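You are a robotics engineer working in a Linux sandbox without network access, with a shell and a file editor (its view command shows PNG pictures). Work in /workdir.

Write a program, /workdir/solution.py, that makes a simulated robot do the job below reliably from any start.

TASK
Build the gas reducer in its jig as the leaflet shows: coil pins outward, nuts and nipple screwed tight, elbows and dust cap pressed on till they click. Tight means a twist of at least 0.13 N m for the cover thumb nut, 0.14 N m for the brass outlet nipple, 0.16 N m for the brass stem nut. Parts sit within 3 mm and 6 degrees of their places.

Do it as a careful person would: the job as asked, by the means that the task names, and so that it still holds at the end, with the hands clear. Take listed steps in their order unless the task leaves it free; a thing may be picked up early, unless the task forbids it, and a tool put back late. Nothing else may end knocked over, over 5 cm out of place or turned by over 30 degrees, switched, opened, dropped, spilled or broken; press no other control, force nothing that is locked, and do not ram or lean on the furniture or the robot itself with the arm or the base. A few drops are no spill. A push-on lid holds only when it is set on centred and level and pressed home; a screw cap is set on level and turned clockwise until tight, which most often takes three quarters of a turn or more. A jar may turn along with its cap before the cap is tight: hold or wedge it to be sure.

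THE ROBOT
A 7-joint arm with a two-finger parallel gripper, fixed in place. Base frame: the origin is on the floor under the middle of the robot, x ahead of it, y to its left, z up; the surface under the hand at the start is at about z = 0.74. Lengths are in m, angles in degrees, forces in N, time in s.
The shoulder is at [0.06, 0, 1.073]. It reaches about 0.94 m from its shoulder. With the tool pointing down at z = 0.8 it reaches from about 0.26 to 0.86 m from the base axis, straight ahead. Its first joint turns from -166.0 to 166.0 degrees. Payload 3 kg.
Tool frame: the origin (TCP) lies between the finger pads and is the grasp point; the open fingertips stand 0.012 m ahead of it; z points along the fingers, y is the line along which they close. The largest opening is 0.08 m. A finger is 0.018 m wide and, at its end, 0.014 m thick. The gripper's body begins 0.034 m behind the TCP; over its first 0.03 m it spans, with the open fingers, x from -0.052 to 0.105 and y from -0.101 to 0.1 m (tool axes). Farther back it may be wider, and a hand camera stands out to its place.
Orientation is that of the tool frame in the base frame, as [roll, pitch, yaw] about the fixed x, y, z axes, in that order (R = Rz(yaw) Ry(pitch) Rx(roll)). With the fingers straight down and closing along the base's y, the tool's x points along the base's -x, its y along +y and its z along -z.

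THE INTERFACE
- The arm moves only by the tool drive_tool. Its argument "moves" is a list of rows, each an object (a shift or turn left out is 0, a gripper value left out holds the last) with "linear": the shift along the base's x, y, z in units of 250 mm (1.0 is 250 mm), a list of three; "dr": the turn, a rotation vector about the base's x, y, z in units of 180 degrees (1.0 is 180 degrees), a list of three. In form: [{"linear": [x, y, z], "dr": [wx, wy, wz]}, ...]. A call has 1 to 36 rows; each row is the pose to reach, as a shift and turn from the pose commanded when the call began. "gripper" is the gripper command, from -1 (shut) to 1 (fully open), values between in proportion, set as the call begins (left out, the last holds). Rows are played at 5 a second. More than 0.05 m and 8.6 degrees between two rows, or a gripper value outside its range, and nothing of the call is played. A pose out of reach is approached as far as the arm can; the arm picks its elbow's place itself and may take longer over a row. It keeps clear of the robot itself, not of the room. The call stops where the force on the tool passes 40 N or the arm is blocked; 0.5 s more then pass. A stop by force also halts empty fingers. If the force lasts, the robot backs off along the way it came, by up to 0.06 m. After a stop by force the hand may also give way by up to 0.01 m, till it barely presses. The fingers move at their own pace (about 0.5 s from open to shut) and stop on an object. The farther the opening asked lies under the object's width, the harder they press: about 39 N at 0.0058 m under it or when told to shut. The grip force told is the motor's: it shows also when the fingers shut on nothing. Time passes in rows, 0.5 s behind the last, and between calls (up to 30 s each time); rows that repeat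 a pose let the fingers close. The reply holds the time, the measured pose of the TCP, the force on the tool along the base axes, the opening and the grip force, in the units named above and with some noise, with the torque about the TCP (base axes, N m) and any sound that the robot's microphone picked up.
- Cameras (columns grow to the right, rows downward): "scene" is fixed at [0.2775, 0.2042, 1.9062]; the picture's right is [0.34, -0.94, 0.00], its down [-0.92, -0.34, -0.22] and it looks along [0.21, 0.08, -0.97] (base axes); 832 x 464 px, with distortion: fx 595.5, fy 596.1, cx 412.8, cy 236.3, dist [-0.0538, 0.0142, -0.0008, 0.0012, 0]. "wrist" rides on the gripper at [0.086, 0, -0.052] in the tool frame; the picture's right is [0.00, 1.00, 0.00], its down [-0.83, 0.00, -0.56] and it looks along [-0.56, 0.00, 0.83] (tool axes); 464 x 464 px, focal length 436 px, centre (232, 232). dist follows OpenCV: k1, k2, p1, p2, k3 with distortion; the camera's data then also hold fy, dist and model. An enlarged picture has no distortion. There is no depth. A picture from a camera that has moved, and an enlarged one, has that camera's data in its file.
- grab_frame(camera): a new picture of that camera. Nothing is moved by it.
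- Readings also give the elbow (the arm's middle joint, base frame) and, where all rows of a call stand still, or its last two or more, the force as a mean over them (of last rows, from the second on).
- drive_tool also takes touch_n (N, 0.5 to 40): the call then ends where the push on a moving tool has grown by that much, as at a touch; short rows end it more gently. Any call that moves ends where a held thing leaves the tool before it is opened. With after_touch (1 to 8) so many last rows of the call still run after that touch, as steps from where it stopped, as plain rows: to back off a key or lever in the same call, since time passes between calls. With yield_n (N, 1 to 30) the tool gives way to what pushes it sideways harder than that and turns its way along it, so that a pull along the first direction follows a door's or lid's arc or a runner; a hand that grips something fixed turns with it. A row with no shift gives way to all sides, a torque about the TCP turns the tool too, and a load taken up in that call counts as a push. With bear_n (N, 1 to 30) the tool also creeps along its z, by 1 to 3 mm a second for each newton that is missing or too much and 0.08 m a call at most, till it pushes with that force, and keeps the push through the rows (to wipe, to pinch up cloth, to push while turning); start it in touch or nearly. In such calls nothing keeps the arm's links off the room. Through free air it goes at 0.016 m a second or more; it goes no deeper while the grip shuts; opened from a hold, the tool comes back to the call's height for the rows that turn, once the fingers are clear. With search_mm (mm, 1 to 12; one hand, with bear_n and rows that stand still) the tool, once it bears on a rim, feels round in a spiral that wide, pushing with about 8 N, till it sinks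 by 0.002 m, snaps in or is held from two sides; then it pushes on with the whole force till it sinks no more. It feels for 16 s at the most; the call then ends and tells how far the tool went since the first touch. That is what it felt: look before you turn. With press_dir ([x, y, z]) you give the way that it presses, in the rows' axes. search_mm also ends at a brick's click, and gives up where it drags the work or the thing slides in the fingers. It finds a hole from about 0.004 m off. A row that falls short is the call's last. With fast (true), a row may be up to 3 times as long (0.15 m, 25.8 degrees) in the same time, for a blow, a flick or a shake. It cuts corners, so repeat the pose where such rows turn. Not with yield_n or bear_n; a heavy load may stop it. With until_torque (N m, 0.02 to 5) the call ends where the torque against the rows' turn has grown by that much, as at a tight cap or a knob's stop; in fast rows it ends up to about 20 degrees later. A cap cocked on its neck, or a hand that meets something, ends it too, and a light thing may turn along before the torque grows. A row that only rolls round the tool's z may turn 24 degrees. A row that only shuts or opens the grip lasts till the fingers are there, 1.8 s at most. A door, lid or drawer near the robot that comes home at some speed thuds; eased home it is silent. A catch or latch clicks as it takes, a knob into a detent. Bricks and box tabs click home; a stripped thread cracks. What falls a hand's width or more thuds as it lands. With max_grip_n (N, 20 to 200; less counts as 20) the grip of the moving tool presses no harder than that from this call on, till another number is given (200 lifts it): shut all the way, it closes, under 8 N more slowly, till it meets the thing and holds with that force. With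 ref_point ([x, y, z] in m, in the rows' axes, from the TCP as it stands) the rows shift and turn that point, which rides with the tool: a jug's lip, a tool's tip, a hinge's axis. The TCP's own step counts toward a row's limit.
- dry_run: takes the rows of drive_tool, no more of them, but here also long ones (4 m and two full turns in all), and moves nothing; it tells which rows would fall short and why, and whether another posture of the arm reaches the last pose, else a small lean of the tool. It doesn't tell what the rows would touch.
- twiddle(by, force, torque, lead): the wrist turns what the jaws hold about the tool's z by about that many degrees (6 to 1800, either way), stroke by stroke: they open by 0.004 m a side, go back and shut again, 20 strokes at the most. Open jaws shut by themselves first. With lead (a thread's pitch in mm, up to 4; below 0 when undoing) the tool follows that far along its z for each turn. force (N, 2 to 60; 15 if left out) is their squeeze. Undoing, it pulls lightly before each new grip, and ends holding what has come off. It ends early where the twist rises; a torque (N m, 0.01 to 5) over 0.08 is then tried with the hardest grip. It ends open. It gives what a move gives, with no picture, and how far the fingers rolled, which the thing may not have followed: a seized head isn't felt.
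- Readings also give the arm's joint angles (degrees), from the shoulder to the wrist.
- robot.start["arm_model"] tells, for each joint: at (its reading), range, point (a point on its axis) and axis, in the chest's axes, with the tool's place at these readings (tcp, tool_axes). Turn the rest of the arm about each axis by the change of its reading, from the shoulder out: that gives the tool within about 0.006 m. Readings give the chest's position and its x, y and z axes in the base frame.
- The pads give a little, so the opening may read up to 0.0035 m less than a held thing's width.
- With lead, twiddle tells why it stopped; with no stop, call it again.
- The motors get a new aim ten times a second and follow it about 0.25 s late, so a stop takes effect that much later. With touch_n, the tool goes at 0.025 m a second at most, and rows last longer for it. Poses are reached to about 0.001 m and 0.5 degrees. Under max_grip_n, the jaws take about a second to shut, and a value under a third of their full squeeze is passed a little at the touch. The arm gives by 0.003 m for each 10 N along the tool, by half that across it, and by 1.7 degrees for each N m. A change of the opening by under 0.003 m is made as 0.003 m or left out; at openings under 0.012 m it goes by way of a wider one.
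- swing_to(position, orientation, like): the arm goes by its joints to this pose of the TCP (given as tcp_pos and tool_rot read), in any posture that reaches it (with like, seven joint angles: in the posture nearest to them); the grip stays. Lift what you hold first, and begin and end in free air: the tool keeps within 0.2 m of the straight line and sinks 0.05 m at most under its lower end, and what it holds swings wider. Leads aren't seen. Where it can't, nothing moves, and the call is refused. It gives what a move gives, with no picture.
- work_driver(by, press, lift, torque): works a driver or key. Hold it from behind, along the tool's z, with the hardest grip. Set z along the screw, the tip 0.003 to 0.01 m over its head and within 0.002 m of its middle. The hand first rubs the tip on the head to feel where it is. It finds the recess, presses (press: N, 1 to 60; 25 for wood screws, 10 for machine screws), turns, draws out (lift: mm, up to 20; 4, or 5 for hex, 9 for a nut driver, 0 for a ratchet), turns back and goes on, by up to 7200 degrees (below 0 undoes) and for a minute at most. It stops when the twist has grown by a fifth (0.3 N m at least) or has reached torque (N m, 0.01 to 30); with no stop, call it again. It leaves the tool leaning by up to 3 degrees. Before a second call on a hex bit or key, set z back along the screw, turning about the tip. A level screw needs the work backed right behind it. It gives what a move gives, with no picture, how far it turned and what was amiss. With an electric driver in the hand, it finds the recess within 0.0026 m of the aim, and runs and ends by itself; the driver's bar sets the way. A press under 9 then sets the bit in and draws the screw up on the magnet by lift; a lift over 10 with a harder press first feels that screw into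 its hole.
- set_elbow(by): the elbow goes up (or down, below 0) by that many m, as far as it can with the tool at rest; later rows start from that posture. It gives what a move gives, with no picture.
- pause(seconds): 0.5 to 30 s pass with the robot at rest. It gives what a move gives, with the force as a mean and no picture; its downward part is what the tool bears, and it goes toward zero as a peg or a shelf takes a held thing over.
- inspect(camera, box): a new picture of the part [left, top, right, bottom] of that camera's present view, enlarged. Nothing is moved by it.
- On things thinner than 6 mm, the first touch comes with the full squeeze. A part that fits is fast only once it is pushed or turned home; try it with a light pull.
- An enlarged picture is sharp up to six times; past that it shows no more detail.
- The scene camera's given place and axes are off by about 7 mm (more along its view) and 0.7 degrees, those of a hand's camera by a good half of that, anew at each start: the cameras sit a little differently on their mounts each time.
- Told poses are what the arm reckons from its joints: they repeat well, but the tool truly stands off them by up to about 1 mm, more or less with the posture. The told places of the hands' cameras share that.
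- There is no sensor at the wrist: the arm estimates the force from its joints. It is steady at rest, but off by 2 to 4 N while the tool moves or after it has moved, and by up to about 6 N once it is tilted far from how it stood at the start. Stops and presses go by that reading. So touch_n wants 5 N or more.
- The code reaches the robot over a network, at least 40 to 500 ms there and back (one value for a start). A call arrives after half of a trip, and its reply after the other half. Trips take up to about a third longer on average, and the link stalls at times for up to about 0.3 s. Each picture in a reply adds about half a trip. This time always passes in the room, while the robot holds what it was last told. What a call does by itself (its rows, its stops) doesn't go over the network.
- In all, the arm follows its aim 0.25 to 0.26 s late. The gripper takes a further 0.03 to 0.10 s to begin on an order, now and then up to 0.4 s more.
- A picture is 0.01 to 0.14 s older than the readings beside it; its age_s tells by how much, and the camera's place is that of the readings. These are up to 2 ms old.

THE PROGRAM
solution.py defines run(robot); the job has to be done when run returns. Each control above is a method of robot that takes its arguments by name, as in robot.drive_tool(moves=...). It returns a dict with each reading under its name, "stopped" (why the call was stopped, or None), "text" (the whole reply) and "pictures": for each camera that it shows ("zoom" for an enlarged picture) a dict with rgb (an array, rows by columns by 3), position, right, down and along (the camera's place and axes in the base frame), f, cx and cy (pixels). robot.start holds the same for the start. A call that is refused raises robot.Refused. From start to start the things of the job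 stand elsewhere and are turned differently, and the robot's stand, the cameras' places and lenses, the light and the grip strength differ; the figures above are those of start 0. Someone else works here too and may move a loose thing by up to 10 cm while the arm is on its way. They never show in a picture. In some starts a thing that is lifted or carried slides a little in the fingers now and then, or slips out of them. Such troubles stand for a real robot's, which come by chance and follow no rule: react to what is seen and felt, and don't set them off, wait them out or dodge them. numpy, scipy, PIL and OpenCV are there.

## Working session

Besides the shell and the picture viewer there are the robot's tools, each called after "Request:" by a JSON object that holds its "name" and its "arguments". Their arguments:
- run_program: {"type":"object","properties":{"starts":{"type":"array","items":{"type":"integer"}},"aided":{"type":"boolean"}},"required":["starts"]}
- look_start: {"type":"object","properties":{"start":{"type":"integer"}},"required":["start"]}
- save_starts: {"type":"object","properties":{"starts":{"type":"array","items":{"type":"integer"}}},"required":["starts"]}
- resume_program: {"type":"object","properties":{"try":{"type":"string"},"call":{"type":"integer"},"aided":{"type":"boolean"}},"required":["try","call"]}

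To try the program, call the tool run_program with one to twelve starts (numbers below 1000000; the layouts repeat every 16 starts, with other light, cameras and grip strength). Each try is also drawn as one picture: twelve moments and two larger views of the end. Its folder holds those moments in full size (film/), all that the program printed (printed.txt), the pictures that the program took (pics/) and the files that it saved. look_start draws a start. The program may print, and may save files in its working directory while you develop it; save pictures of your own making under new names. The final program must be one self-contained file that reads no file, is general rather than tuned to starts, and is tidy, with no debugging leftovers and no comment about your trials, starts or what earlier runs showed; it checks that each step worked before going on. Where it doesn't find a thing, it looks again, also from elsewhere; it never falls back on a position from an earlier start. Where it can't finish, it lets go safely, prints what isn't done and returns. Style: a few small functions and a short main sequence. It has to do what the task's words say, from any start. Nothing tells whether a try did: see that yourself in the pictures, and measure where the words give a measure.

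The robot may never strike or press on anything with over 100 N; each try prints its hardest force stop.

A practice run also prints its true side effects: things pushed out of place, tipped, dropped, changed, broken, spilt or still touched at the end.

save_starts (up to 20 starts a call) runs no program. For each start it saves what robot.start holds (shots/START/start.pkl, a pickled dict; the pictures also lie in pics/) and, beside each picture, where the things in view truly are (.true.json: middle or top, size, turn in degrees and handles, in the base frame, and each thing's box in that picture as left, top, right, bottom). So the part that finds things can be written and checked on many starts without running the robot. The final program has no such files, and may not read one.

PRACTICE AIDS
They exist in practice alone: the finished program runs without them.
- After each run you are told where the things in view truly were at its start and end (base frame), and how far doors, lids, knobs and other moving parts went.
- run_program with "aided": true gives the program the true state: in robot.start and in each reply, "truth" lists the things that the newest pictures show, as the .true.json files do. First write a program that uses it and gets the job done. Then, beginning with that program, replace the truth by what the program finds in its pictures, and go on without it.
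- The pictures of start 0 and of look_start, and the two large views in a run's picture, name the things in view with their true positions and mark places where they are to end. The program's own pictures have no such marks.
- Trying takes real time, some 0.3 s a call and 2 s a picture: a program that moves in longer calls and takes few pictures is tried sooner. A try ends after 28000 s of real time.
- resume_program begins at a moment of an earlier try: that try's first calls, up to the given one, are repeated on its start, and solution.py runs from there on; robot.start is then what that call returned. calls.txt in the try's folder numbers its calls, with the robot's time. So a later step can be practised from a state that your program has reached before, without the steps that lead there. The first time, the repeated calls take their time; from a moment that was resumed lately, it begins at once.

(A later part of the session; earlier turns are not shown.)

Request:
{"name": "run_program", "arguments": {"starts": [0,1,7]}}

```text
start 0: the program ran to its end; ended at 339 s after 207 calls; force stops 0; side effects: none; picture: runs/017_start0/film.png
truly, at the start (base frame, m): brass valve seat middle [0.69, -0.011, 0.749], turned 5.0 degrees; narrow lever spring middle [0.505, 0.212, 0.749], turned 70.0 degrees; rocker lever middle [0.606, 0.08, 0.746], turned 161.0 degrees; lugged cover gasket middle [0.221, 0.484, 0.753], turned -35.0 degrees; main diaphragm middle [0.341, 0.606, 0.748], turned -48.0 degrees; wide cover spring middle [0.541, 0.25, 0.75], turned 120.0 degrees; domed cover middle [0.163, 0.707, 0.754], turned -62.0 degrees; copper outlet washer middle [0.637, 0.267, 0.77], turned -44.0 degrees; gauze inlet strainer middle [0.653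, 0.421, 0.746], turned 135.0 degrees; blue reducer coil middle [0.455, 0.168, 0.76], turned -83.0 degrees; steel coil washer middle [0.675, 0.23, 0.77], turned -44.0 degrees; cover thumb nut middle [0.39, 0.231, 0.748], turned 50.0 degrees; cover thumb nut middle [0.76, -0.052, 0.748], turned -18.0 degrees; cover thumb nut middle [0.707, 0.059, 0.748], turned 162.0 degrees; cover thumb nut middle [0.553, 0.161, 0.748], turned 99.0 degrees; water elbow middle [0.868, 0.289, 0.75], turned -54.0 degrees
truly, at the end (base frame, m): rocker lever middle [0.495, 0.423, 0.788], turned -45.0 degrees; lugged cover gasket middle [0.129, 0.555, 0.747], turned 14.0 degrees; main diaphragm middle [0.341, 0.606, 0.748], turned -48.0 degrees; wide cover spring middle [0.541, 0.25, 0.75], turned 120.0 degrees; domed cover middle [0.163, 0.707, 0.754], turned -62.0 degrees; copper outlet washer middle [0.637, 0.267, 0.77], turned -44.0 degrees; gauze inlet strainer middle [0.653, 0.421, 0.746], turned 135.0 degrees; blue reducer coil middle [0.455, 0.168, 0.76], turned -83.0 degrees; steel coil washer middle [0.675, 0.23, 0.77], turned -44.0 degrees; cover thumb nut middle [0.39, 0.231, 0.748], turned 50.0 degrees; cover thumb nut middle [0.76, -0.052, 0.748], turned -18.0 degrees; cover thumb nut middle [0.707, 0.059, 0.748], turned 162.0 degrees; cover thumb nut middle [0.553, 0.161, 0.748], turned 99.0 degrees; water elbow middle [0.868, 0.289, 0.75], turned -54.0 degrees; water elbow middle [0.844, 0.366, 0.75], turned -42.0 degrees; brass outlet nipple middle [0.363, 0.285, 0.749], turned 77.0 degrees

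start 1: the program ran to its end; ended at 1623 s after 463 calls; force stops 4, the hardest at 40 N; side effects: none; picture: runs/017_start1/film.png
truly, at the start (base frame, m): brass valve seat middle [0.714, -0.131, 0.749], turned -19.0 degrees; narrow lever spring middle [0.783, -0.095, 0.749], turned -62.0 degrees; rocker lever middle [0.485, -0.01, 0.746], turned -53.0 degrees; lugged cover gasket middle [0.222, 0.358, 0.753], turned -48.0 degrees; main diaphragm middle [0.357, 0.557, 0.748], turned 143.0 degrees; wide cover spring middle [0.351, 0.166, 0.75], turned 93.0 degrees; domed cover middle [0.085, 0.521, 0.754], turned 25.0 degrees; copper outlet washer middle [0.631, 0.136, 0.77], turned -45.0 degrees; gauze inlet strainer middle [0.6, 0.367, 0.755], turned 103.0 degrees; blue reducer coil middle [0.275, 0.217, 0.76], turned 69.0 degrees; steel coil washer middle [0.668, 0.099, 0.77], turned -45.0 degrees; cover thumb nut middle [0.717, -0.039, 0.748], turned 12.0 degrees; cover thumb nut middle [0.544, -0.069, 0.748], turned 35.0 degrees; cover thumb nut middle [0.434, 0.057, 0.748], turned 62.0 degrees; cover thumb nut middle [0.466, 0.084, 0.748], turned -166.0 degrees; water elbow middle [0.566, 0.111, 0.75], turned 125.0 degrees
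truly, at the end (base frame, m): lugged cover gasket middle [0.497, 0.284, 0.801], turned -46.0 degrees; main diaphragm middle [0.497, 0.284, 0.809], turned 134.0 degrees; domed cover middle [0.497, 0.284, 0.817], turned 44.0 degrees; copper outlet washer middle [0.426, 0.214, 0.797], turned -46.0 degrees; steel coil washer middle [0.668, 0.099, 0.77], turned -45.0 degrees; cover thumb nut middle [0.496, 0.209, 0.819], turned 3.0 degrees; cover thumb nut middle [0.498, 0.359, 0.812], turned -7.0 degrees; cover thumb nut middle [0.422, 0.285, 0.818], turned 27.0 degrees; cover thumb nut middle [0.572, 0.283, 0.812], turned 161.0 degrees; water elbow middle [0.566, 0.111, 0.75], turned 125.0 degrees; water elbow middle [0.894, 0.104, 0.75], turned -166.0 degrees; brass outlet nipple middle [0.427, 0.215, 0.817], turned 126.0 degrees; inlet dust cap middle [0.562, 0.216, 0.798], turned 164.0 degrees; brass stem nut middle [0.588, 0.018, 0.748], turned -82.0 degrees; bare reducer casting middle [0.475, 0.271, 0.796], turned -46.0 degrees; gasket rest middle [0.222, 0.358, 0.746], turned -50.0 degrees

start 7: the program ran to its end; ended at 1950 s after 647 calls; force stops 2, the hardest at 40 N; side effects: none; picture: runs/017_start7/film.png
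truly, at the start (base frame, m): brass valve seat middle [0.442, -0.384, 0.749], turned 114.0 degrees; narrow lever spring middle [0.563, -0.344, 0.749], turned 103.0 degrees; rocker lever middle [0.727, 0.054, 0.746], turned 81.0 degrees; lugged cover gasket middle [0.474, 0.221, 0.753], turned -94.0 degrees; main diaphragm middle [0.675, 0.242, 0.748], turned -114.0 degrees; wide cover spring middle [0.451, -0.336, 0.75], turned 25.0 degrees; domed cover middle [0.583, 0.427, 0.754], turned 92.0 degrees; copper outlet washer middle [0.635, -0.188, 0.77], turned -92.0 degrees; gauze inlet strainer middle [0.362, -0.215, 0.755], turned -92.0 degrees; blue reducer coil middle [0.443, -0.267, 0.76], turned -131.0 degrees; steel coil washer middle [0.634, -0.241, 0.77], turned -92.0 degrees; cover thumb nut middle [0.505, -0.343, 0.748], turned -130.0 degrees; cover thumb nut middle [0.4, 0.005, 0.748], turned -106.0 degrees; cover thumb nut middle [0.375, -0.063, 0.748], turned -33.0 degrees; cover thumb nut middle [0.596, -0.452, 0.748], turned 35.0 degrees; water elbow middle [0.713, -0.062, 0.75], turned -21.0 degrees
truly, at the end (base frame, m): lugged cover gasket middle [0.601, 0.0, 0.797], turned -90.0 degrees; main diaphragm middle [0.601, -0.001, 0.805], turned -90.0 degrees; domed cover middle [0.6, -0.001, 0.813], turned 90.0 degrees; copper outlet washer middle [0.635, -0.188, 0.77], turned -92.0 degrees; gauze inlet strainer middle [0.362, -0.215, 0.755], turned -92.0 degrees; blue reducer coil middle [0.443, -0.267, 0.76], turned -131.0 degrees; steel coil washer middle [0.634, -0.241, 0.77], turned -92.0 degrees; cover thumb nut middle [0.548, -0.054, 0.811], turned -135.0 degrees; cover thumb nut middle [0.654, -0.053, 0.811], turned -129.0 degrees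; cover thumb nut middle [0.645, -0.074, 0.754], turned 89.0 degrees; cover thumb nut middle [0.654, 0.053, 0.811], turned -13.0 degrees; water elbow middle [0.713, -0.062, 0.75], turned -21.0 degrees; water elbow middle [0.502, -0.407, 0.75], turned 142.0 degrees; brass outlet nipple middle [0.448, -0.18, 0.749], turned -100.0 degrees; inlet dust cap middle [0.389, -0.385, 0.752], turned -7.0 degrees; brass stem nut middle [0.391, -0.494, 0.748], turned 172.0 degrees
```

```bash
cd /workdir; ls runs | tail; wc -l src/*.py; grep -v "^ rec" runs/017_start0/log.txt | cut -c1-260 | tail -80
```

```text
014_start8
014_start9
015_start5
016_start0
016_start1
016_start3
016_start5
017_start0
017_start1
017_start7
   80 src/a_geometry.py
  167 src/b_solids.py
  139 src/c_parts.py
  186 src/d_fitting.py
  135 src/e_arm.py
  118 src/f_bench.py
  257 src/g_seeing.py
  258 src/h_work.py
 1340 total
   m1 d [ 0.17  0.39 -0.24] [-0.   -0.    1.07] match 0.36
calib [-2.07 -2.67 -0.07 -0.04 -0.    0.02  1.91 -1.12 -4.76  0.14 -0.11 -0.14] 0.48044031759422123
   m2 d [ 0.17 -0.29  0.  ] [ 0.    0.   -0.91] match 0.66
survey 123.2 missing ['gasket'] extra [] weak []
== plan narrow spring True t 123.2 # 64 at [505. 213. 749.] tilt 0 tool [134.  -0.  -0.] -> [516. 403. 764.] [135.   0.   0.] w 13.5 e 0.0 cpu 0.2
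   m20 look d [-0.5 -0.1  0. ] match 0.50
    #69 drive {'touch_n': 8} t 133.3 [504.6 212.5 755.4] F [0.7, -1.5, -0.4] gap 20.2 0.0 j [  37   29   -9  136   16   16 -120] 
    #70 drive {'gripper': -1.0} t 134.5 [504.5 212.5 755.5] F [0.4, -1.7, -0.1] gap 12.2 38.7 j [  37   29   -9  136   16   16 -120] 
   m21 hand d [-0.3  0.2 -0.4] [-0.   0.3  0. ] drift [-0.1 -0.2 -0.1] matches [0.6  0.47 0.48 0.51]
    #74 drive {'touch_n': 8} t 141.3 [516.1 403.6 778.7] F [-1.0, -1.2, 2.3] gap 12.2 38.7 j [  52   38  -10  112   12   31 -102] 
  lowered True off [ 0.1  0.1 -0.3] z 23.7
   m22 check d [0.3 0.  0.2] [-0.2 -0.2  0. ] drift [-0.4 -0.1 -0.3] matches [0.43 0.45 0.35 0.49]
== plan valve seat True t 144.8 # 79 at [690. -11. 748.] tilt 0 tool [126.  -0.  -0.] -> [472. 447. 764.] [135.   0.   0.] w 16 e 1.3 cpu 0.5
   m23 look d [-0.4  0.4  0. ] match 0.85
    #83 drive {'touch_n': 8} t 153.3 [690.  -10.4 760.6] F [-0.6, -0.6, 0.8] gap 23.0 0.0 j [  15   44  -16  106   20   33 -140] 
    #84 drive {'gripper': -1.0} t 154.4 [689.9 -10.5 760.6] F [-0.4, -0.3, 0.8] gap 14.8 39.0 j [  14   43  -16  106   20   32 -140] 
   m24 hand d [0.2 0.  0.2] [-0.4  0.4  0. ] drift [-0.2 -0.1 -0.3] matches [0.57 0.78 0.83 0.8 ]
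    #88 drive {'touch_n': 8} t 162.8 [471.9 447.5 785.8] F [-1.3, -2.0, 2.8] gap 14.8 38.9 j [ 56  36  -9 113  10  31 -95] 
  lowered True off [-0.1  0.   0.2] z 25.0
   m25 check d [ 0.3 -0.1  0.2] [-0.   0.3 -0. ] drift [-0.2 -0.1 -0.2] matches [0.54 0.86 0.87 0.85]
== plan lever True t 166.6 # 93 at [606.  80. 746.] tilt 0 tool [-19.  -0.   0.] -> [495. 425. 782.] [135.   0.   0.] w 11.2 e 2.3 cpu 0.1
   m26 look d [ 0.4 -0.3  0. ] match 0.46
    #98 drive {'touch_n': 8} t 176.7 [594.9  83.4 753.2] F [-0.5, -1.8, 0.0] gap 18.4 0.0 j [ 46  41 -34 123  47  29  -4] 
    #99 drive {'gripper': -1.0} t 177.8 [594.8  83.3 753.1] F [-0.7, -2.0, -0.2] gap 11.2 39.3 j [ 46  41 -34 123  47  29  -4] 
   m27 hand d [-0.2 -0.  -0.3] [0.3 0.6 0.3] drift [-0.2 -0.3 -0.2] matches [0.38 0.51 0.52 0.51]
    #104 drive {'touch_n': 8} t 188.8 [504.  416.6 795.4] F [-1.1, -0.7, 1.1] gap 11.2 38.9 j [  52   35   -9  113   11   33 -100] stopped in row 6: TOUCH
  lowered True off [0.6 0.4 0.6] z 42.6
   m28 check d [0.1 0.  0.1] [ 0.   0.8 -0. ] drift [-0.1 -0.3 -0.1] matches [0.49 0.43 0.45 0.45]
== plan gasket True t 197.7 # 112 at [220. 484. 752.] tilt 0 tool [145.  -0.   0.] -> [495. 425. 800.] [135.   0.   0.] w 10.5 e 0.1 cpu 0.2
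   m30 look d [0.1 0.1 0. ] match 0.58
    #116 drive {'touch_n': 8} t 209.0 [256.  535.4 755.2] F [-0.1, 0.3, -1.9] gap 17.6 0.0 j [ 73  36  -2 120   4  24 -78] 
    #117 drive {'gripper': -1.0} t 210.2 [256.  535.2 754.8] F [-0.3, 0.1, -2.0] gap 10.4 38.6 j [ 73  36  -2 120   4  24 -78] 
   m31 hand d [-0.2 -0.1 -4.2] [-1.6 -1.6  0.3] drift [-0.2 -0.1 -0.3] matches [0.34 0.41 0.5  0.53]
    #121 drive {'touch_n': 8} t 217.6 [538.7 469.5 809.2] F [-0.9, -1.6, 0.7] gap 10.4 39.2 j [ 52  41  -8 100   6  38 -95] stopped in row 7: TOUCH
    #122 drive {'bear_n': 8, 'search_mm': 3, 'press_dir': [0, 0, -1]} t 226.5 [538.8 466.9 808.8] F [0.2, 0.6, -0.7] gap 10.4 38.8 j [ 51  41  -7 100   6  37 -94] the tool went since the first touch: [-0.0002, -0.0027, -0.0004] | stopped in row 3: it sank and 
  lowered False off [ 0.3 -2.3  7.2] z 67.7
   m32 hand d [-0.7 -0.7 -0.4] [-0.2  0.1  0. ] drift [0.5 0.6 0.1] matches [0.34 0.53 0.53 0.5 ]
    #126 drive {'touch_n': 8} t 231.4 [538.3 468.1 808.6] F [-1.3, -1.6, 1.0] gap 10.4 38.9 j [ 51  41  -7 100   5  37 -94] stopped in row 5: TOUCH
    #127 drive {'bear_n': 8, 'search_mm': 3, 'press_dir': [0, 0, -1]} t 237.8 [539.3 469.2 808.7] F [-0.8, -2.0, 4.2] gap 10.4 39.0 j [ 51  41  -7 100   4  38 -94] the tool went since the first touch: [0.0008, 0.001, 0.0001] | stopped in row 3: it sank and bea
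  lowered False off [1.  0.8 7.7] z 68.2
   m33 hand d [ 0.4  1.1 -0.6] [ 0.2 -0.3  0.1] drift [ 0.  -0.9  0.8] matches [0.26 0.54 0.53 0.49]
    #131 drive {'touch_n': 8} t 242.7 [539.1 469.2 808.8] F [-0.6, -0.1, -0.9] gap 10.4 39.7 j [ 50  41  -6 100   4  38 -93] stopped in row 5: TOUCH
    #132 drive {'bear_n': 8, 'search_mm': 3, 'press_dir': [0, 0, -1]} t 247.8 [538.3 467.1 808.8] F [-0.8, -0.2, -1.3] gap 10.4 39.1 j [ 50  41  -6 101   4  37 -93] the tool went since the first touch: [-0.0012, -0.0022, 0.0002] | stopped in row 3: it sank and
  lowered False off [-0.6 -2.2  8. ] z 68.5
Trying again, since the gasket does not go in.
    #135 drive {'touch_n': 8} t 255.0 [113.2 615.2 753.4] F [-0.5, -1.9, 3.2] gap 10.4 39.3 j [  76   41    9  111  -14   26 -100] 
== plan gasket False t 262.4 # 141 at [130. 556. 740.] tilt 0 NO WAY
Trying again, since the hand cannot get at the gasket.
== plan gasket False t 268.3 # 146 at [130. 556. 740.] tilt 0 NO WAY
Trying again, since the hand cannot get at the gasket.
Trying again, since the hand cannot get at the gasket.
== plan gasket False t 279.6 # 156 at [130. 556. 740.] tilt 0 NO WAY
Trying again, since the hand cannot get at the gasket.
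== plan gasket False t 285.3 # 161 at [130. 556. 740.] tilt 0 NO WAY
Trying again, since the hand cannot get at the gasket.
== plan gasket False t 290.9 # 166 at [130. 556. 740.] tilt 0 NO WAY
Trying again, since the hand cannot get at the gasket.
== plan gasket False t 296.5 # 171 at [130. 556. 740.] tilt 0 NO WAY
Trying again, since the hand cannot get at the gasket.
== plan gasket False t 302.1 # 176 at [130. 556. 740.] tilt 0 NO WAY
Trying again, since the hand cannot get at the gasket.
== plan gasket False t 307.7 # 181 at [130. 556. 740.] tilt 0 NO WAY
Trying again, since the hand cannot get at the gasket.
== plan gasket False t 313.4 # 186 at [130. 556. 740.] tilt 0 NO WAY
Trying again, since the hand cannot get at the gasket.
== plan gasket False t 319.1 # 191 at [130. 556. 740.] tilt 0 NO WAY
Trying again, since the hand cannot get at the gasket.
== plan gasket False t 324.7 # 196 at [130. 556. 740.] tilt 0 NO WAY
Trying again, since the hand cannot get at the gasket.
== plan gasket False t 330.3 # 201 at [130. 556. 740.] tilt 0 NO WAY
Trying again, since the hand cannot get at the gasket.
Stopped, since the gasket cannot be fitted. Not fitted: gasket, diaphragm, wide spring, cover, thumb nut, thumb nut, thumb nut, thumb nut, strainer, copper washer, dust cap, nipple, elbow, elbow, coil, steel washer, stem nut.
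END real 521 cpu 102 robot 339.1
```

```bash
cd /workdir; cat src/a_geometry.py src/c_parts.py
```

```text
"""Builds the gas reducer in its jig, step by step as its leaflet shows.

Lengths are in mm and angles in degrees; a pose is a 4x4 matrix. Every part has a small solid model that is
fitted to the wrist camera's pictures: on the bench, in the fingers and in its final place.
"""
import functools
import heapq
import itertools
from dataclasses import dataclass, field

import cv2
import numpy as np
from scipy.spatial.transform import Rotation


class Trouble(Exception):
    """A step did not work out."""


# ---------------------------------------------------------------- poses

inv = np.linalg.inv
norm = np.linalg.norm
NOTHING = np.empty((0, 3))
UP = np.array([0.0, 0.0, 1.0])


def shift(x=0.0, y=0.0, z=0.0):
    pose = np.eye(4)
    pose[:3, 3] = x, y, z
    return pose


def turn(x=0.0, y=0.0, z=0.0):
    """The pose of a rotation vector."""
    pose = np.eye(4)
    pose[:3, :3] = cv2.Rodrigues(np.radians([x, y, z]))[0]
    return pose


def nudge(six):
    return shift(*six[:3]) @ turn(*six[3:6])


def raised(pose, by):
    return shift(z=by) @ pose


def turn_of(pose):
    return Rotation.from_matrix(pose[:3, :3]).as_rotvec(degrees=True)


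def apply(pose, points):
    return np.asarray(points) @ pose[:3, :3].T + pose[:3, 3]


def unit(v):
    return v / (norm(v, axis=-1, keepdims=True) + 1e-12)


def heading(v):
    return np.degrees(np.arctan2(v[1], v[0]))


def angle(a, b):
    return np.degrees(np.arccos(np.clip(unit(a) @ unit(b), -1, 1)))


def wrap(a, period=360):
    return (a + period / 2) % period - period / 2


def downward(yaw, pitch=0.0, roll=0.0):
    """A tool that points down; the camera looks the way of `yaw`, and a positive pitch raises it."""
    return turn(z=yaw) @ turn(y=pitch) @ turn(x=roll) @ turn(y=180)


def leaning(tool):
    """The yaw, pitch and roll of a tool pose, as `downward` takes them."""
    return Rotation.from_matrix((tool @ turn(y=180))[:3, :3]).as_euler('ZYX', degrees=True)


# ---------------------------------------------------------------- the parts, the jig and the hand

def barrel(radius, low, high, chamfer=0.0, foot=0.0):
    """The profile of a cylinder with chamfers at its top and its foot; a bore's chamfer is negative."""
    profile = [(radius - foot, low), (radius, low + foot), (radius, high - abs(chamfer)), (radius - chamfer, high)]
    return list(dict.fromkeys(profile))


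def lugs(thickness):
    return join(lathe(barrel(9, 0, thickness), barrel(3.4, 0, thickness), x, y) for x, y in STUDS)


def pinch(width, x=0.0, y=0.0, z=0.0, line=(0, 1, 0)):
    """A way to hold a part: its width there, the point between the pads, and the line along which they close."""
    return width, np.array([x, y, z]), unit(np.array(line, float))


@dataclass(eq=False)
class Part:
    """A kind of part. Its frame stands on the middle of its foot, as it sits in the finished reducer.

    It serves the same after a turn by `period` about its z. `lying` are the other ways in which it comes to rest,
    and `holes` the places in the rack that hold it upright.
    """
    name: str
    shape: Shape
    colour: tuple
    pinches: list
    period: int = 1
    lying: list = field(default_factory=list)
    holes: list = field(default_factory=list)

    def __post_init__(self):
        self.points = self.shape.skin(1.2)
        low, high = self.points.min(0), self.points.max(0)
        self.middle, self.height = (low + high) / 2, high[2]
        self.radius = norm(self.points - self.middle, axis=1).max()
        coiled = isinstance(self.shape.solids[0][0], Spring)
        self.spins = range(20, 360, 20) if coiled else {60: (15, 30, 45), 360: (180,)}.get(self.period, ())
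        turned = [way @ shift(*-self.middle) for way in [np.eye(4)] + self.lying]
        self.rests = [raised(way, -apply(way, self.points)[:, 2].min()) for way in turned]

    def variants(self, pose):
        return [pose @ turn(z=a) for a in range(0, 360, max(self.period, 15))]

    def lookalikes(self, pose):
        """Turns about its own z that a coarse look does not tell from this pose."""
        return [pose @ turn(z=a) for a in self.spins]

    def like(self, pose, other):
        """The variant of a pose that is turned most like the other one."""
        return pose @ turn(z=self.period * round(heading((inv(pose) @ other)[:3, 0]) / self.period))


# Tints of the parts against that of the bench top.
BRASS, GREY, BLUE, CREAM = (0.4, -0.38), (0.25, 0.11), (-0.23, 0.38), (0.27, -0.03)
ORANGE, RED, COPPER = (0.87, -0.35), (1.0, 0.12), (0.7, -0.25)
STUDS = [(-53.03, 53.03), (53.03, -53.03), (53.03, 53.03), (-53.03, -53.03)]
ON_SIDE, ON_HEAD, ENDWISE = turn(y=90), turn(y=180), (0, 0, 1)
DIAGONALS = [(1, 1, 0), (1, 1.7, 0), (1.7, 1, 0)]
BARB = lathe(barrel(7.3, 8, 36.2, 1), barrel(6, 15, 36.2)) + join(lathe(barrel(8.2, h, h + 0.05)) for h in (21, 27, 33))
HEXAGON = join(block((-9.5, 9.5), (-5.48, 5.48), (12.6, 20.5)).at(turn(z=a)) for a in (0, 60, 120))

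NARROW_SPRING = Part('narrow spring', one(Spring(5.95, 17.8, 5, 0.8, 0.57)), GREY, [pinch(13.5, z=13)], lying=[ON_SIDE])
WIDE_SPRING = Part('wide spring', one(Spring(8.55, 20, 4, 0.85, 0.55)), GREY, [pinch(18.8, z=14)], lying=[ON_SIDE])
SEAT = Part('valve seat', lathe(barrel(5, 0, 8.2, 0, 0.8) + barrel(8, 8.2, 17.3, 0.8, 0.8), barrel(2.35, 17.2, 17.3)),
            BRASS, [pinch(16, z=13.5)], lying=[turn(y=69), ON_SIDE, ON_HEAD])
LEVER = Part('lever', block((-39.8, 39.8), (-5.6, 5.6), (0, 8)) + lathe(barrel(2.55, 8, 12, 0.5))
             + lathe(barrel(1.35, -13.2, 13.2)).at(shift(-10, 0, 4) @ turn(x=90)), BRASS, [pinch(11.2, 12, 0, 4.5)], 360)
GASKET = Part('gasket', lathe(barrel(68, 0, 1.5), barrel(57.5, 0, 1.5)) + lugs(1.5), CREAM, [pinch(10.5, 0, 62.75, 0.75)], 90)
GASKET.rests.append(shift(z=12))
DIAPHRAGM = Part('diaphragm', lathe(barrel(68, 0, 1.7) + barrel(35.8, 1.7, 2.9) + barrel(6.5, 2.9, 15, 1)) + lugs(1.7),
                 ORANGE, [pinch(13, z=10, line=line) for line in DIAGONALS], 90)
COVER = Part('cover', lathe(barrel(68, 0, 3.3) + [(60, 3.3)]) + lathe([(60, 3.3), (42, 12), (16, 15.6)]).plain()
             + lathe(barrel(16, 15.6, 27.6, 1.2) + barrel(11.1, 27.6, 28)) + lugs(3.3),
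             GREY, [pinch(32, z=27, line=line) for line in DIAGONALS], 90)
THUMB_NUT = Part('thumb nut', lathe(barrel(7.2, 0, 5) + barrel(10, 5, 16, 0.6, 0.6), barrel(3.3, 0, 16)),
                 GREY, [pinch(20, z=19), pinch(20, z=11)], lying=[ON_SIDE, ON_HEAD])
STRAINER = Part('strainer', lathe(barrel(6, 0, 30, 1.1, 1.1)), BRASS, [pinch(12, z=25), pinch(30, z=15, line=ENDWISE)],
                lying=[ON_SIDE], holes=[shift(80, -28, 12)])
COPPER_WASHER = Part('copper washer', lathe(barrel(12.5, 0, 1.8, 0.4, 0.4), barrel(8.54, 0, 1.8)), COPPER, [pinch(25, z=0.9)])
STEEL_WASHER = Part('steel washer', lathe(barrel(12, 0, 1.8, 0.4, 0.4), barrel(6.33, 0, 1.8)), GREY, [pinch(24, z=0.9)])
CAP = Part('dust cap', lathe(barrel(14.5, 0, 21, 0.7), barrel(11.2, 0, 21)) + lathe(barrel(14.5, 21, 23.5, 0.7, 0.7)),
           RED, [pinch(29, z=16)], lying=[ON_SIDE, ON_HEAD])
NIPPLE = Part('nipple', HEXAGON + lathe(barrel(7.75, 0, 12.6, 0, 0.7) + barrel(7.9, 20.5, 54) + [(8.6, 56.4), (7.5, 62)], barrel(6.6, 0, 62)),
              BRASS, [pinch(15.8, z=42), pinch(62, z=31, line=ENDWISE)], 60, [turn(y=92.3)], [shift(-70, 28, 8)])
ELBOW = Part('elbow', lathe(barrel(6.9, 0, 5, 0, 1.2) + barrel(6.9, 6.9, 14) + barrel(10.85, 14, 42, 2, 2)) + BARB.at(shift(z=31) @ ON_SIDE),
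             GREY, [pinch(21.7, z=34), pinch(47, 12.7, 0, 31, (1, 0, 0)), pinch(42, z=21, line=ENDWISE)], 360,
             [turn(y=5.8) @ turn(x=90), turn(y=5.8) @ turn(x=-90)], [shift(55, 28, 8), shift(-5, 28, 8)])
COIL = Part('coil', block((-20, 20), (-18, 18), (0, 38.9), rounding=3.8) + lathe(barrel(11.5, 38.9, 39), barrel(6.1, 38.9, 39))
            + join(block((-31, -20), span, (28, 28.8)) for span in ((-11, -5), (5, 11))), BLUE,
            [pinch(36, z=30), pinch(40, z=34, line=(1, 0, 0))], 360)
STEM_NUT = Part('stem nut', lathe(barrel(8.2, 0, 5) + barrel(12, 5, 16, 0.6, 0.6), barrel(4.3, 0, 16)),
                BRASS, [pinch(24, z=11)], lying=[ON_SIDE, ON_HEAD])
PARTS = [NARROW_SPRING, WIDE_SPRING, SEAT, LEVER, GASKET, DIAPHRAGM, COVER, THUMB_NUT, STRAINER, COPPER_WASHER,
         STEEL_WASHER, CAP, NIPPLE, ELBOW, COIL, STEM_NUT]

JIG = join([
    block((-124.7, 124.7), (-131, 89.7), (0, 5.35)),
    lathe(barrel(68, 6, 56, 0.6), barrel(57.9, 24, 56)), lathe(barrel(58, 6, 24)).plain(),
    lathe(barrel(4.4, 24, 34, 1.2), x=30), lathe(barrel(10, 24, 33, 0.6), barrel(5.2, 24, 33, -0.8), x=-32),
    lathe(barrel(17, 6, 42.1, 0.6) + barrel(10.93, 42.1, 54, 0.55), barrel(6.3, 42, 54, -1), x=94),
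    lathe(barrel(16.6, 31, 47.5, 0.3), barrel(8.3, 31, 46, -0.8) + barrel(13, 46, 47.5), y=-98),
    lathe(barrel(5.8, 46, 83.2, 1.9) + barrel(4, 83.2, 94.8, 1), x=-102),
    *(lathe(barrel(13.95, 31, 46, 0.57), barrel(7.3, 31, 46, -1), x, -98) for x in (-46, 46)),
    *(lathe(barrel(8.85, 10, 56, 0.5) + barrel(3, 56, 70.4, 1), (), x, y) for x, y in STUDS),
    *(lathe(barrel(6.4, 6, 6.75), (), x, y) for x in (-110, 110) for y in (-117, 75)),
    *(block(x, y, z) for y in ((-11.8, -6.8), (6.8, 11.8)) for x, z in
      [((-15.9, -4.1), (24, 43.9)), ((-15.9, -13.3), (43.9, 52.85)), ((-6.7, -4.1), (43.9, 52.85))]),
    (block((-61, 61), (-113, -63), (6, 31)) + block((-124, -60), (-22, 22), (6, 46)) + block((60, 80), (-12, 12), (6, 31))
     + join(lathe(barrel(4.8, 6, 11), (), x, y) for x in (-110, 110) for y in (-117, 75))
     + block((-75, 75), (-112, -88), (6, 17)) + block((-30, 30), (-127, -116), (6, 17))
     + block((-116, -91), (-35, 35), (6, 17))).plain()])

PEGS = {COPPER_WASHER: shift(-80, -28, 29), STEEL_WASHER: shift(-27, -28, 29)}
RACK = join([block((-110, 110), (-55, 55), (0, 20)),
             lathe(barrel(10, 20, 29) + barrel(8, 29, 33.3, 0.7), (), -80, -28),
             lathe(barrel(8, 20, 29) + barrel(5.8, 29, 33.3, 0.7), (), -27, -28),
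             *(lathe(barrel(r, 19.9, 20), (), x, y) for r, x, y in
               [(5.35, 27, -28), (6.35, 80, -28), (8.35, -70, 28), (7.35, -5, 28), (7.35, 55, 28)])])
RACK_FLATS = [shift(x, y, 20) for x, y in ((-38, 36), (25, 36), (54, -36), (92, 20))]
GASKET_REST = join(block((-72, 72), span, (0, 12)) for span in ((-35, -25), (25, 35))) + block((-8, 8), (-25, 25), (0, 5))
LEAFLET = block((-213, 213), (0, 310), (-1, 0)).at(turn(x=60))

PALM = join([block((-18, 18), (-101, 101), (-70, -34)), block((-27, 27), (-101, 101), (-110, -70)),
             block((-52, 80), (-14, 14), (-85, -62)), block((-52, -18), (-14, 14), (-62, -46)),
             block((-11, 11), (-15, 15), (-12, 12)).at(shift(92, 0, -66) @ turn(y=-34)), lathe(barrel(50, -270, -110))])
FINGER = block((-9, 9), (0, 14), (-10, 12.7)) + block((-11, 11), (0, 24), (-35, -10))


def fingers(gap):
    return FINGER.at(shift(y=gap / 2)) + FINGER.at(turn(z=180) @ shift(y=gap / 2))


@functools.cache
def hand_points(gap):
    return np.vstack([PALM.skin(6), fingers(gap).skin(3)])
```

```bash
cd /workdir; cat src/e_arm.py src/f_bench.py
```

```text
# ---------------------------------------------------------------- the arm

SHOULDER = np.array([60.0, 0.0, 1073.0])
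TWIST = -45
STEP = 8.4


def azimuth(pose):
    return heading(pose[:3, 3] - SHOULDER)


def twist(tool):
    """About where the wrist's last joint stands for this tool pose."""
    return azimuth(tool) - leaning(tool)[0]


def polar(radius, bearing, z=0.0):
    """A point given by its distance and direction from the arm's first axis."""
    return apply(shift(*SHOULDER[:2]) @ turn(z=bearing), (radius, 0, z))


def strain(tool):
    """How awkward a tool pose is for the arm with its elbow up: under 1 is easy, 10 or more out of the question."""
    tip, point = tool[:3, 3], tool[:3, 2]
    ahead = out = unit((tip - SHOULDER) * (1, 1, 0))
    for _ in range(4):
        wrist = tip - 207 * point - 88 * out - SHOULDER
        reach, ahead = norm(wrist), unit(wrist * (1, 1, 0))
        bend = np.arccos(np.clip((reach ** 2 + 392.8 ** 2 - 326.6 ** 2) / (2 * 392.8 * reach), -1, 1))
        slope = np.arcsin(wrist[2] / reach) - bend - np.radians(12.1)
        forearm = ahead * np.cos(slope) + (0, 0, np.sin(slope))
        level = unit(np.cross(point, (-ahead[1], ahead[0], 0)))
        out = unit(forearm - (forearm @ point) * point)
        out *= np.sign(out @ level + 0.2)
    roll, flex = angle(out, level), angle(forearm, point) * np.sign(out @ forearm)
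    spin = np.degrees(np.arctan2(out @ tool[:3, 1], -out @ tool[:3, 0]))
    shares = [(reach - 660) / 45, (300 - reach) / 90, -flex / 30, (flex - 100) / 50, (roll - 20) / 85,
              (35 - flex) * roll / 1200, (abs(wrap(spin - TWIST)) - 75) / 78]
    return 10 * sum(max(share, 0) ** 4 for share in shares)


class Arm:
    """The robot in this program's units. `pose` is the tool's measured pose and `aim` the commanded one."""

    def __init__(self, robot):
        self.robot, self.correction, self.clicks = robot, np.eye(4), 0
        self.read(robot.start)
        self.mount = inv(self.pose) @ self.view().told

    def read(self, reply):
        self.pose = shift(*1000 * np.array(reply['tcp_pos']))
        self.pose[:3, :3] = Rotation.from_euler('xyz', reply['tool_rot'], degrees=True).as_matrix()
        self.aim, self.gap, self.joints = self.pose, 1000 * reply['finger_gap'], reply['joint angles']
        self.holding = reply['gripper_force'] > 10 and self.gap > 3
        self.clicks += 'snap' in reply['text']
        if 'left the tool' in (reply.get('stopped') or ''):
            raise Trouble('the part slipped out of the fingers')
        return reply

    def rows(self, poses):
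        return [{'linear': ((pose - self.aim)[:3, 3] / 250).tolist(), 'dr': (turn_of(pose @ inv(self.aim)) / 180).tolist()}
                for pose in poses]

    def drive(self, poses, gap=None, **options):
        """Plays poses as rows, in as many calls as it takes; returns the last reply."""
        if gap is not None:
            options['gripper'] = float(np.clip(gap / 40 - 1, -1, 1))
        for start in range(0, len(poses), 20):
            some = poses[start:start + 20]
            reply = self.read(self.robot.drive_tool(moves=self.rows(some), **options))
            if reply['stopped']:
                break
            off = self.pose @ inv(some[-1])
            if norm((self.pose - some[-1])[:3, 3]) < 3 and 'bear_n' not in options:
                self.aim = shift(*0.25 * (self.pose - some[-1])[:3, 3]) @ some[-1]
                self.aim[:3, :3] = turn(*0.25 * turn_of(off))[:3, :3] @ some[-1][:3, :3]
        return reply

    def path(self, stops, stride=45):
        """Poses a row apart from the aim through these stops, around the robot; the wrist turns as its joint allows."""
        def numbers(pose):
            return np.array([norm((pose[:3, 3] - SHOULDER)[:2]), azimuth(pose), pose[2, 3], *leaning(pose)])

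        poses, a = [], numbers(self.aim)
        wrist = self.joints[6] + wrap(twist(self.aim) - self.joints[6])
        for stop in stops:
            step = numbers(stop) - a
            step[3] = wrap(step[3])
            if abs(step[3]) > 10 and abs(over := wrist + step[1] - step[3] - TWIST) > 180:
                step[3] += 360 * np.sign(over)
            length = norm([step[0], np.radians(step[1]) * (a[0] + max(step[0], 0)), step[2]])
            count = int(max(length / stride, np.abs(step[3:]).sum() / STEP)) + 1
            poses += [shift(*polar(*p[:3])) @ downward(*p[3:]) for p in np.linspace(a, a + step, count + 1)[1:]]
            wrist, a = wrist + step[1] - step[3], a + step
        return poses

    def go(self, *stops, stride=45, rest=2, **options):
        poses = self.path(stops, stride)
        reply = self.drive(poses + poses[-1:] * rest, **options)
        if reply['stopped']:
            raise Trouble(f'the arm was stopped: {reply["stopped"]}')

    def feel(self, goal, force=8, stride=5):
        """Goes to the goal or till something is touched; returns how far it stayed short."""
        self.drive(self.path([goal], stride), touch_n=force)
        return norm((self.pose - goal)[:3, 3])

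    def grip(self, gap):
        if self.drive([self.aim] * 2, gap)['stopped']:
            self.drive([self.aim] * 2, gap)

    def reaches(self, stops):
        poses = self.path(stops)
        poses = poses[::-1][::len(poses) // 30 + 1][::-1]
        return 'every row is in reach' in self.robot.dry_run(moves=self.rows(poses))['text']

    def relax(self):
        """Brings the elbow back up when it has drifted to the side."""
        if max(abs(self.joints[2]), abs(self.joints[4])) > 30:
            self.read(self.robot.set_elbow(by=0.2))

    def camera(self):
        return self.pose @ self.mount @ self.correction

    def view(self, centre=None, radius=0.0):
        """A picture from the wrist camera, enlarged around a point if one is given."""
        if centre is None:
            return View(self.robot.grab_frame(camera='wrist')['pictures']['wrist'], self.correction)
        x, y, depth = apply(inv(self.camera()), centre)
        half = np.clip(436 * radius / depth, 40, 232)
        u, v = np.clip(232 + 436 * np.array([x, y]) / depth, half, 464 - half)
        reply = self.robot.inspect(camera='wrist', box=[float(n) for n in (u - half, v - half, u + half, v + half)])
        return View(reply['pictures']['zoom'], self.correction)


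# ---------------------------------------------------------------- what is where, and how the hand gets there

PITCHES = (0, 12, -12, 24, -24, 30, 36, -36, 44, 50)


@dataclass(eq=False)
class Thing:
    """One part at its pose."""
    part: Part
    pose: np.ndarray
    match: float = 1.0
    fitted: bool = False
    held: np.ndarray = None

    def shape(self):
        return self.part.shape.at(self.pose)

    def points(self):
        return apply(self.pose, self.part.points)

    def middle(self):
        return apply(self.pose, self.part.middle)


class Relief:
    """The height of whatever stands on each square millimetre of the bench."""

    def __init__(self, heights):
        self.heights = heights

    @staticmethod
    def cells(points):
        return tuple(np.clip(np.round(points[:, :2]).astype(int) + 1200, 0, 2399).T)

    def plus(self, points):
        heights = self.heights.copy()
        for offset in ring(1.2, 0, 6):
            np.maximum.at(heights, self.cells(points + offset), points[:, 2].astype(np.float32))
        return Relief(heights)

    def clearance(self, pose, points):
        points = apply(pose, points)
        return float((points[:, 2] - self.heights[self.cells(points)]).min())


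@dataclass(order=True)
class Carry:
    """A way to move a thing: the tool's pose for taking it, its pose and width in the fingers, and where it goes."""
    effort: float
    tool: np.ndarray = field(compare=False)
    held: np.ndarray = field(compare=False)
    width: float = field(compare=False)
    target: np.ndarray = field(compare=False)
    unchecked: np.ndarray = field(compare=False, default=None)

    def end(self):
        return self.target @ inv(self.held)


def opening(width):
    return int(min(width + 7, 80))


def grasps(thing):
    """The ways to pinch a thing: (effort, tool, the variant of its pose, width, point between the pads)."""
    part = thing.part
    for pose, (rank, (width, point, line)), side in itertools.product(part.variants(thing.pose), enumerate(part.pinches), (1, -1)):
        line, point = side * pose[:3, :3] @ line, apply(pose, point)
        if abs(line[2]) < 0.14:
            level = shift(*point) @ downward(heading(line) - 90, 0, np.degrees(np.arcsin(line[2])))
            for pitch in PITCHES:
                yield 2 * rank + abs(pitch) / 10 + 10 * abs(line[2]), level @ turn(y=pitch) @ shift(z=-3), pose, width, point


def lifted(tool, width, relief):
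    """The tool's pose, raised as far as it takes for the open hand to be clear of everything."""
    return raised(tool, max(0, 1 - relief.clearance(tool, hand_points(opening(width)))))


def on_pads(point):
    return abs(point[0]) < 8 and point[2] < 11.5


def carries(thing, targets, relief, lean):
    """The ways to bring a thing to one of the targets with the tool leaning at most so much there, the best first."""
    queue, here, targets = [], relief.plus(thing.points()), np.reshape(targets, (-1, 4, 4))
    for effort, tool, pose, width, point in grasps(thing):
        ends = targets @ inv(pose) @ tool
        leans = np.degrees(np.arccos(np.clip(-ends[:, 2, 2], -1, 1)))
        if (leans < lean).any() and (more := strain(tool)) < 10 and on_pads(point := apply(inv(tool := lifted(tool, width, here)), point)):
            efforts = effort + more + leans / 10 + abs(wrap(heading(ends[:, :3, 1].T) - heading(tool[:3, 1]))) / 200
            queue += [Carry(efforts[i], tool, inv(tool) @ pose, width, targets[i], point) for i in np.flatnonzero(leans < lean)]
    heapq.heapify(queue)
    while queue:
        way = heapq.heappop(queue)
        if way.unchecked is None:
            yield way
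        elif (more := strain(way.end())) < 10:
            slip = inv(way.end()) @ lifted(way.end(), way.width, relief)
            tool, point = way.tool @ slip, apply(inv(slip), way.unchecked)
            if on_pads(point) and here.clearance(tool, hand_points(opening(way.width))) > 0.5:
                effort = way.effort + more + norm(point - (0, 0, 3)) / 4
                heapq.heappush(queue, Carry(effort, tool, inv(slip) @ way.held, way.width, way.target))


def route(arm, goal, relief, load=NOTHING):
    """Stops that lead to the goal: straight up, across, and straight down. A wrist that has to spin does so upright."""
    def upright(pose):
        out = (pose[:3, 3] - SHOULDER) * (1, 1, 0)
        return shift(*pose[:3, 3] - unit(out) * max(0, norm(out) - 750)) @ downward(leaning(pose)[0])

    spins = abs(wrap(twist(goal) - twist(arm.aim))) > 30
    stops = [arm.aim, upright(arm.aim), upright(goal), goal] if spins else [arm.aim, goal]
    points = np.vstack([hand_points(80)[::3], load])
    top = max(pose[2, 3] - relief.clearance(pose, points) + 25 for pose in arm.path(stops, 15))
    return [raised(stop, max(0, top - stop[2, 3])) for stop in stops] + [goal]
```

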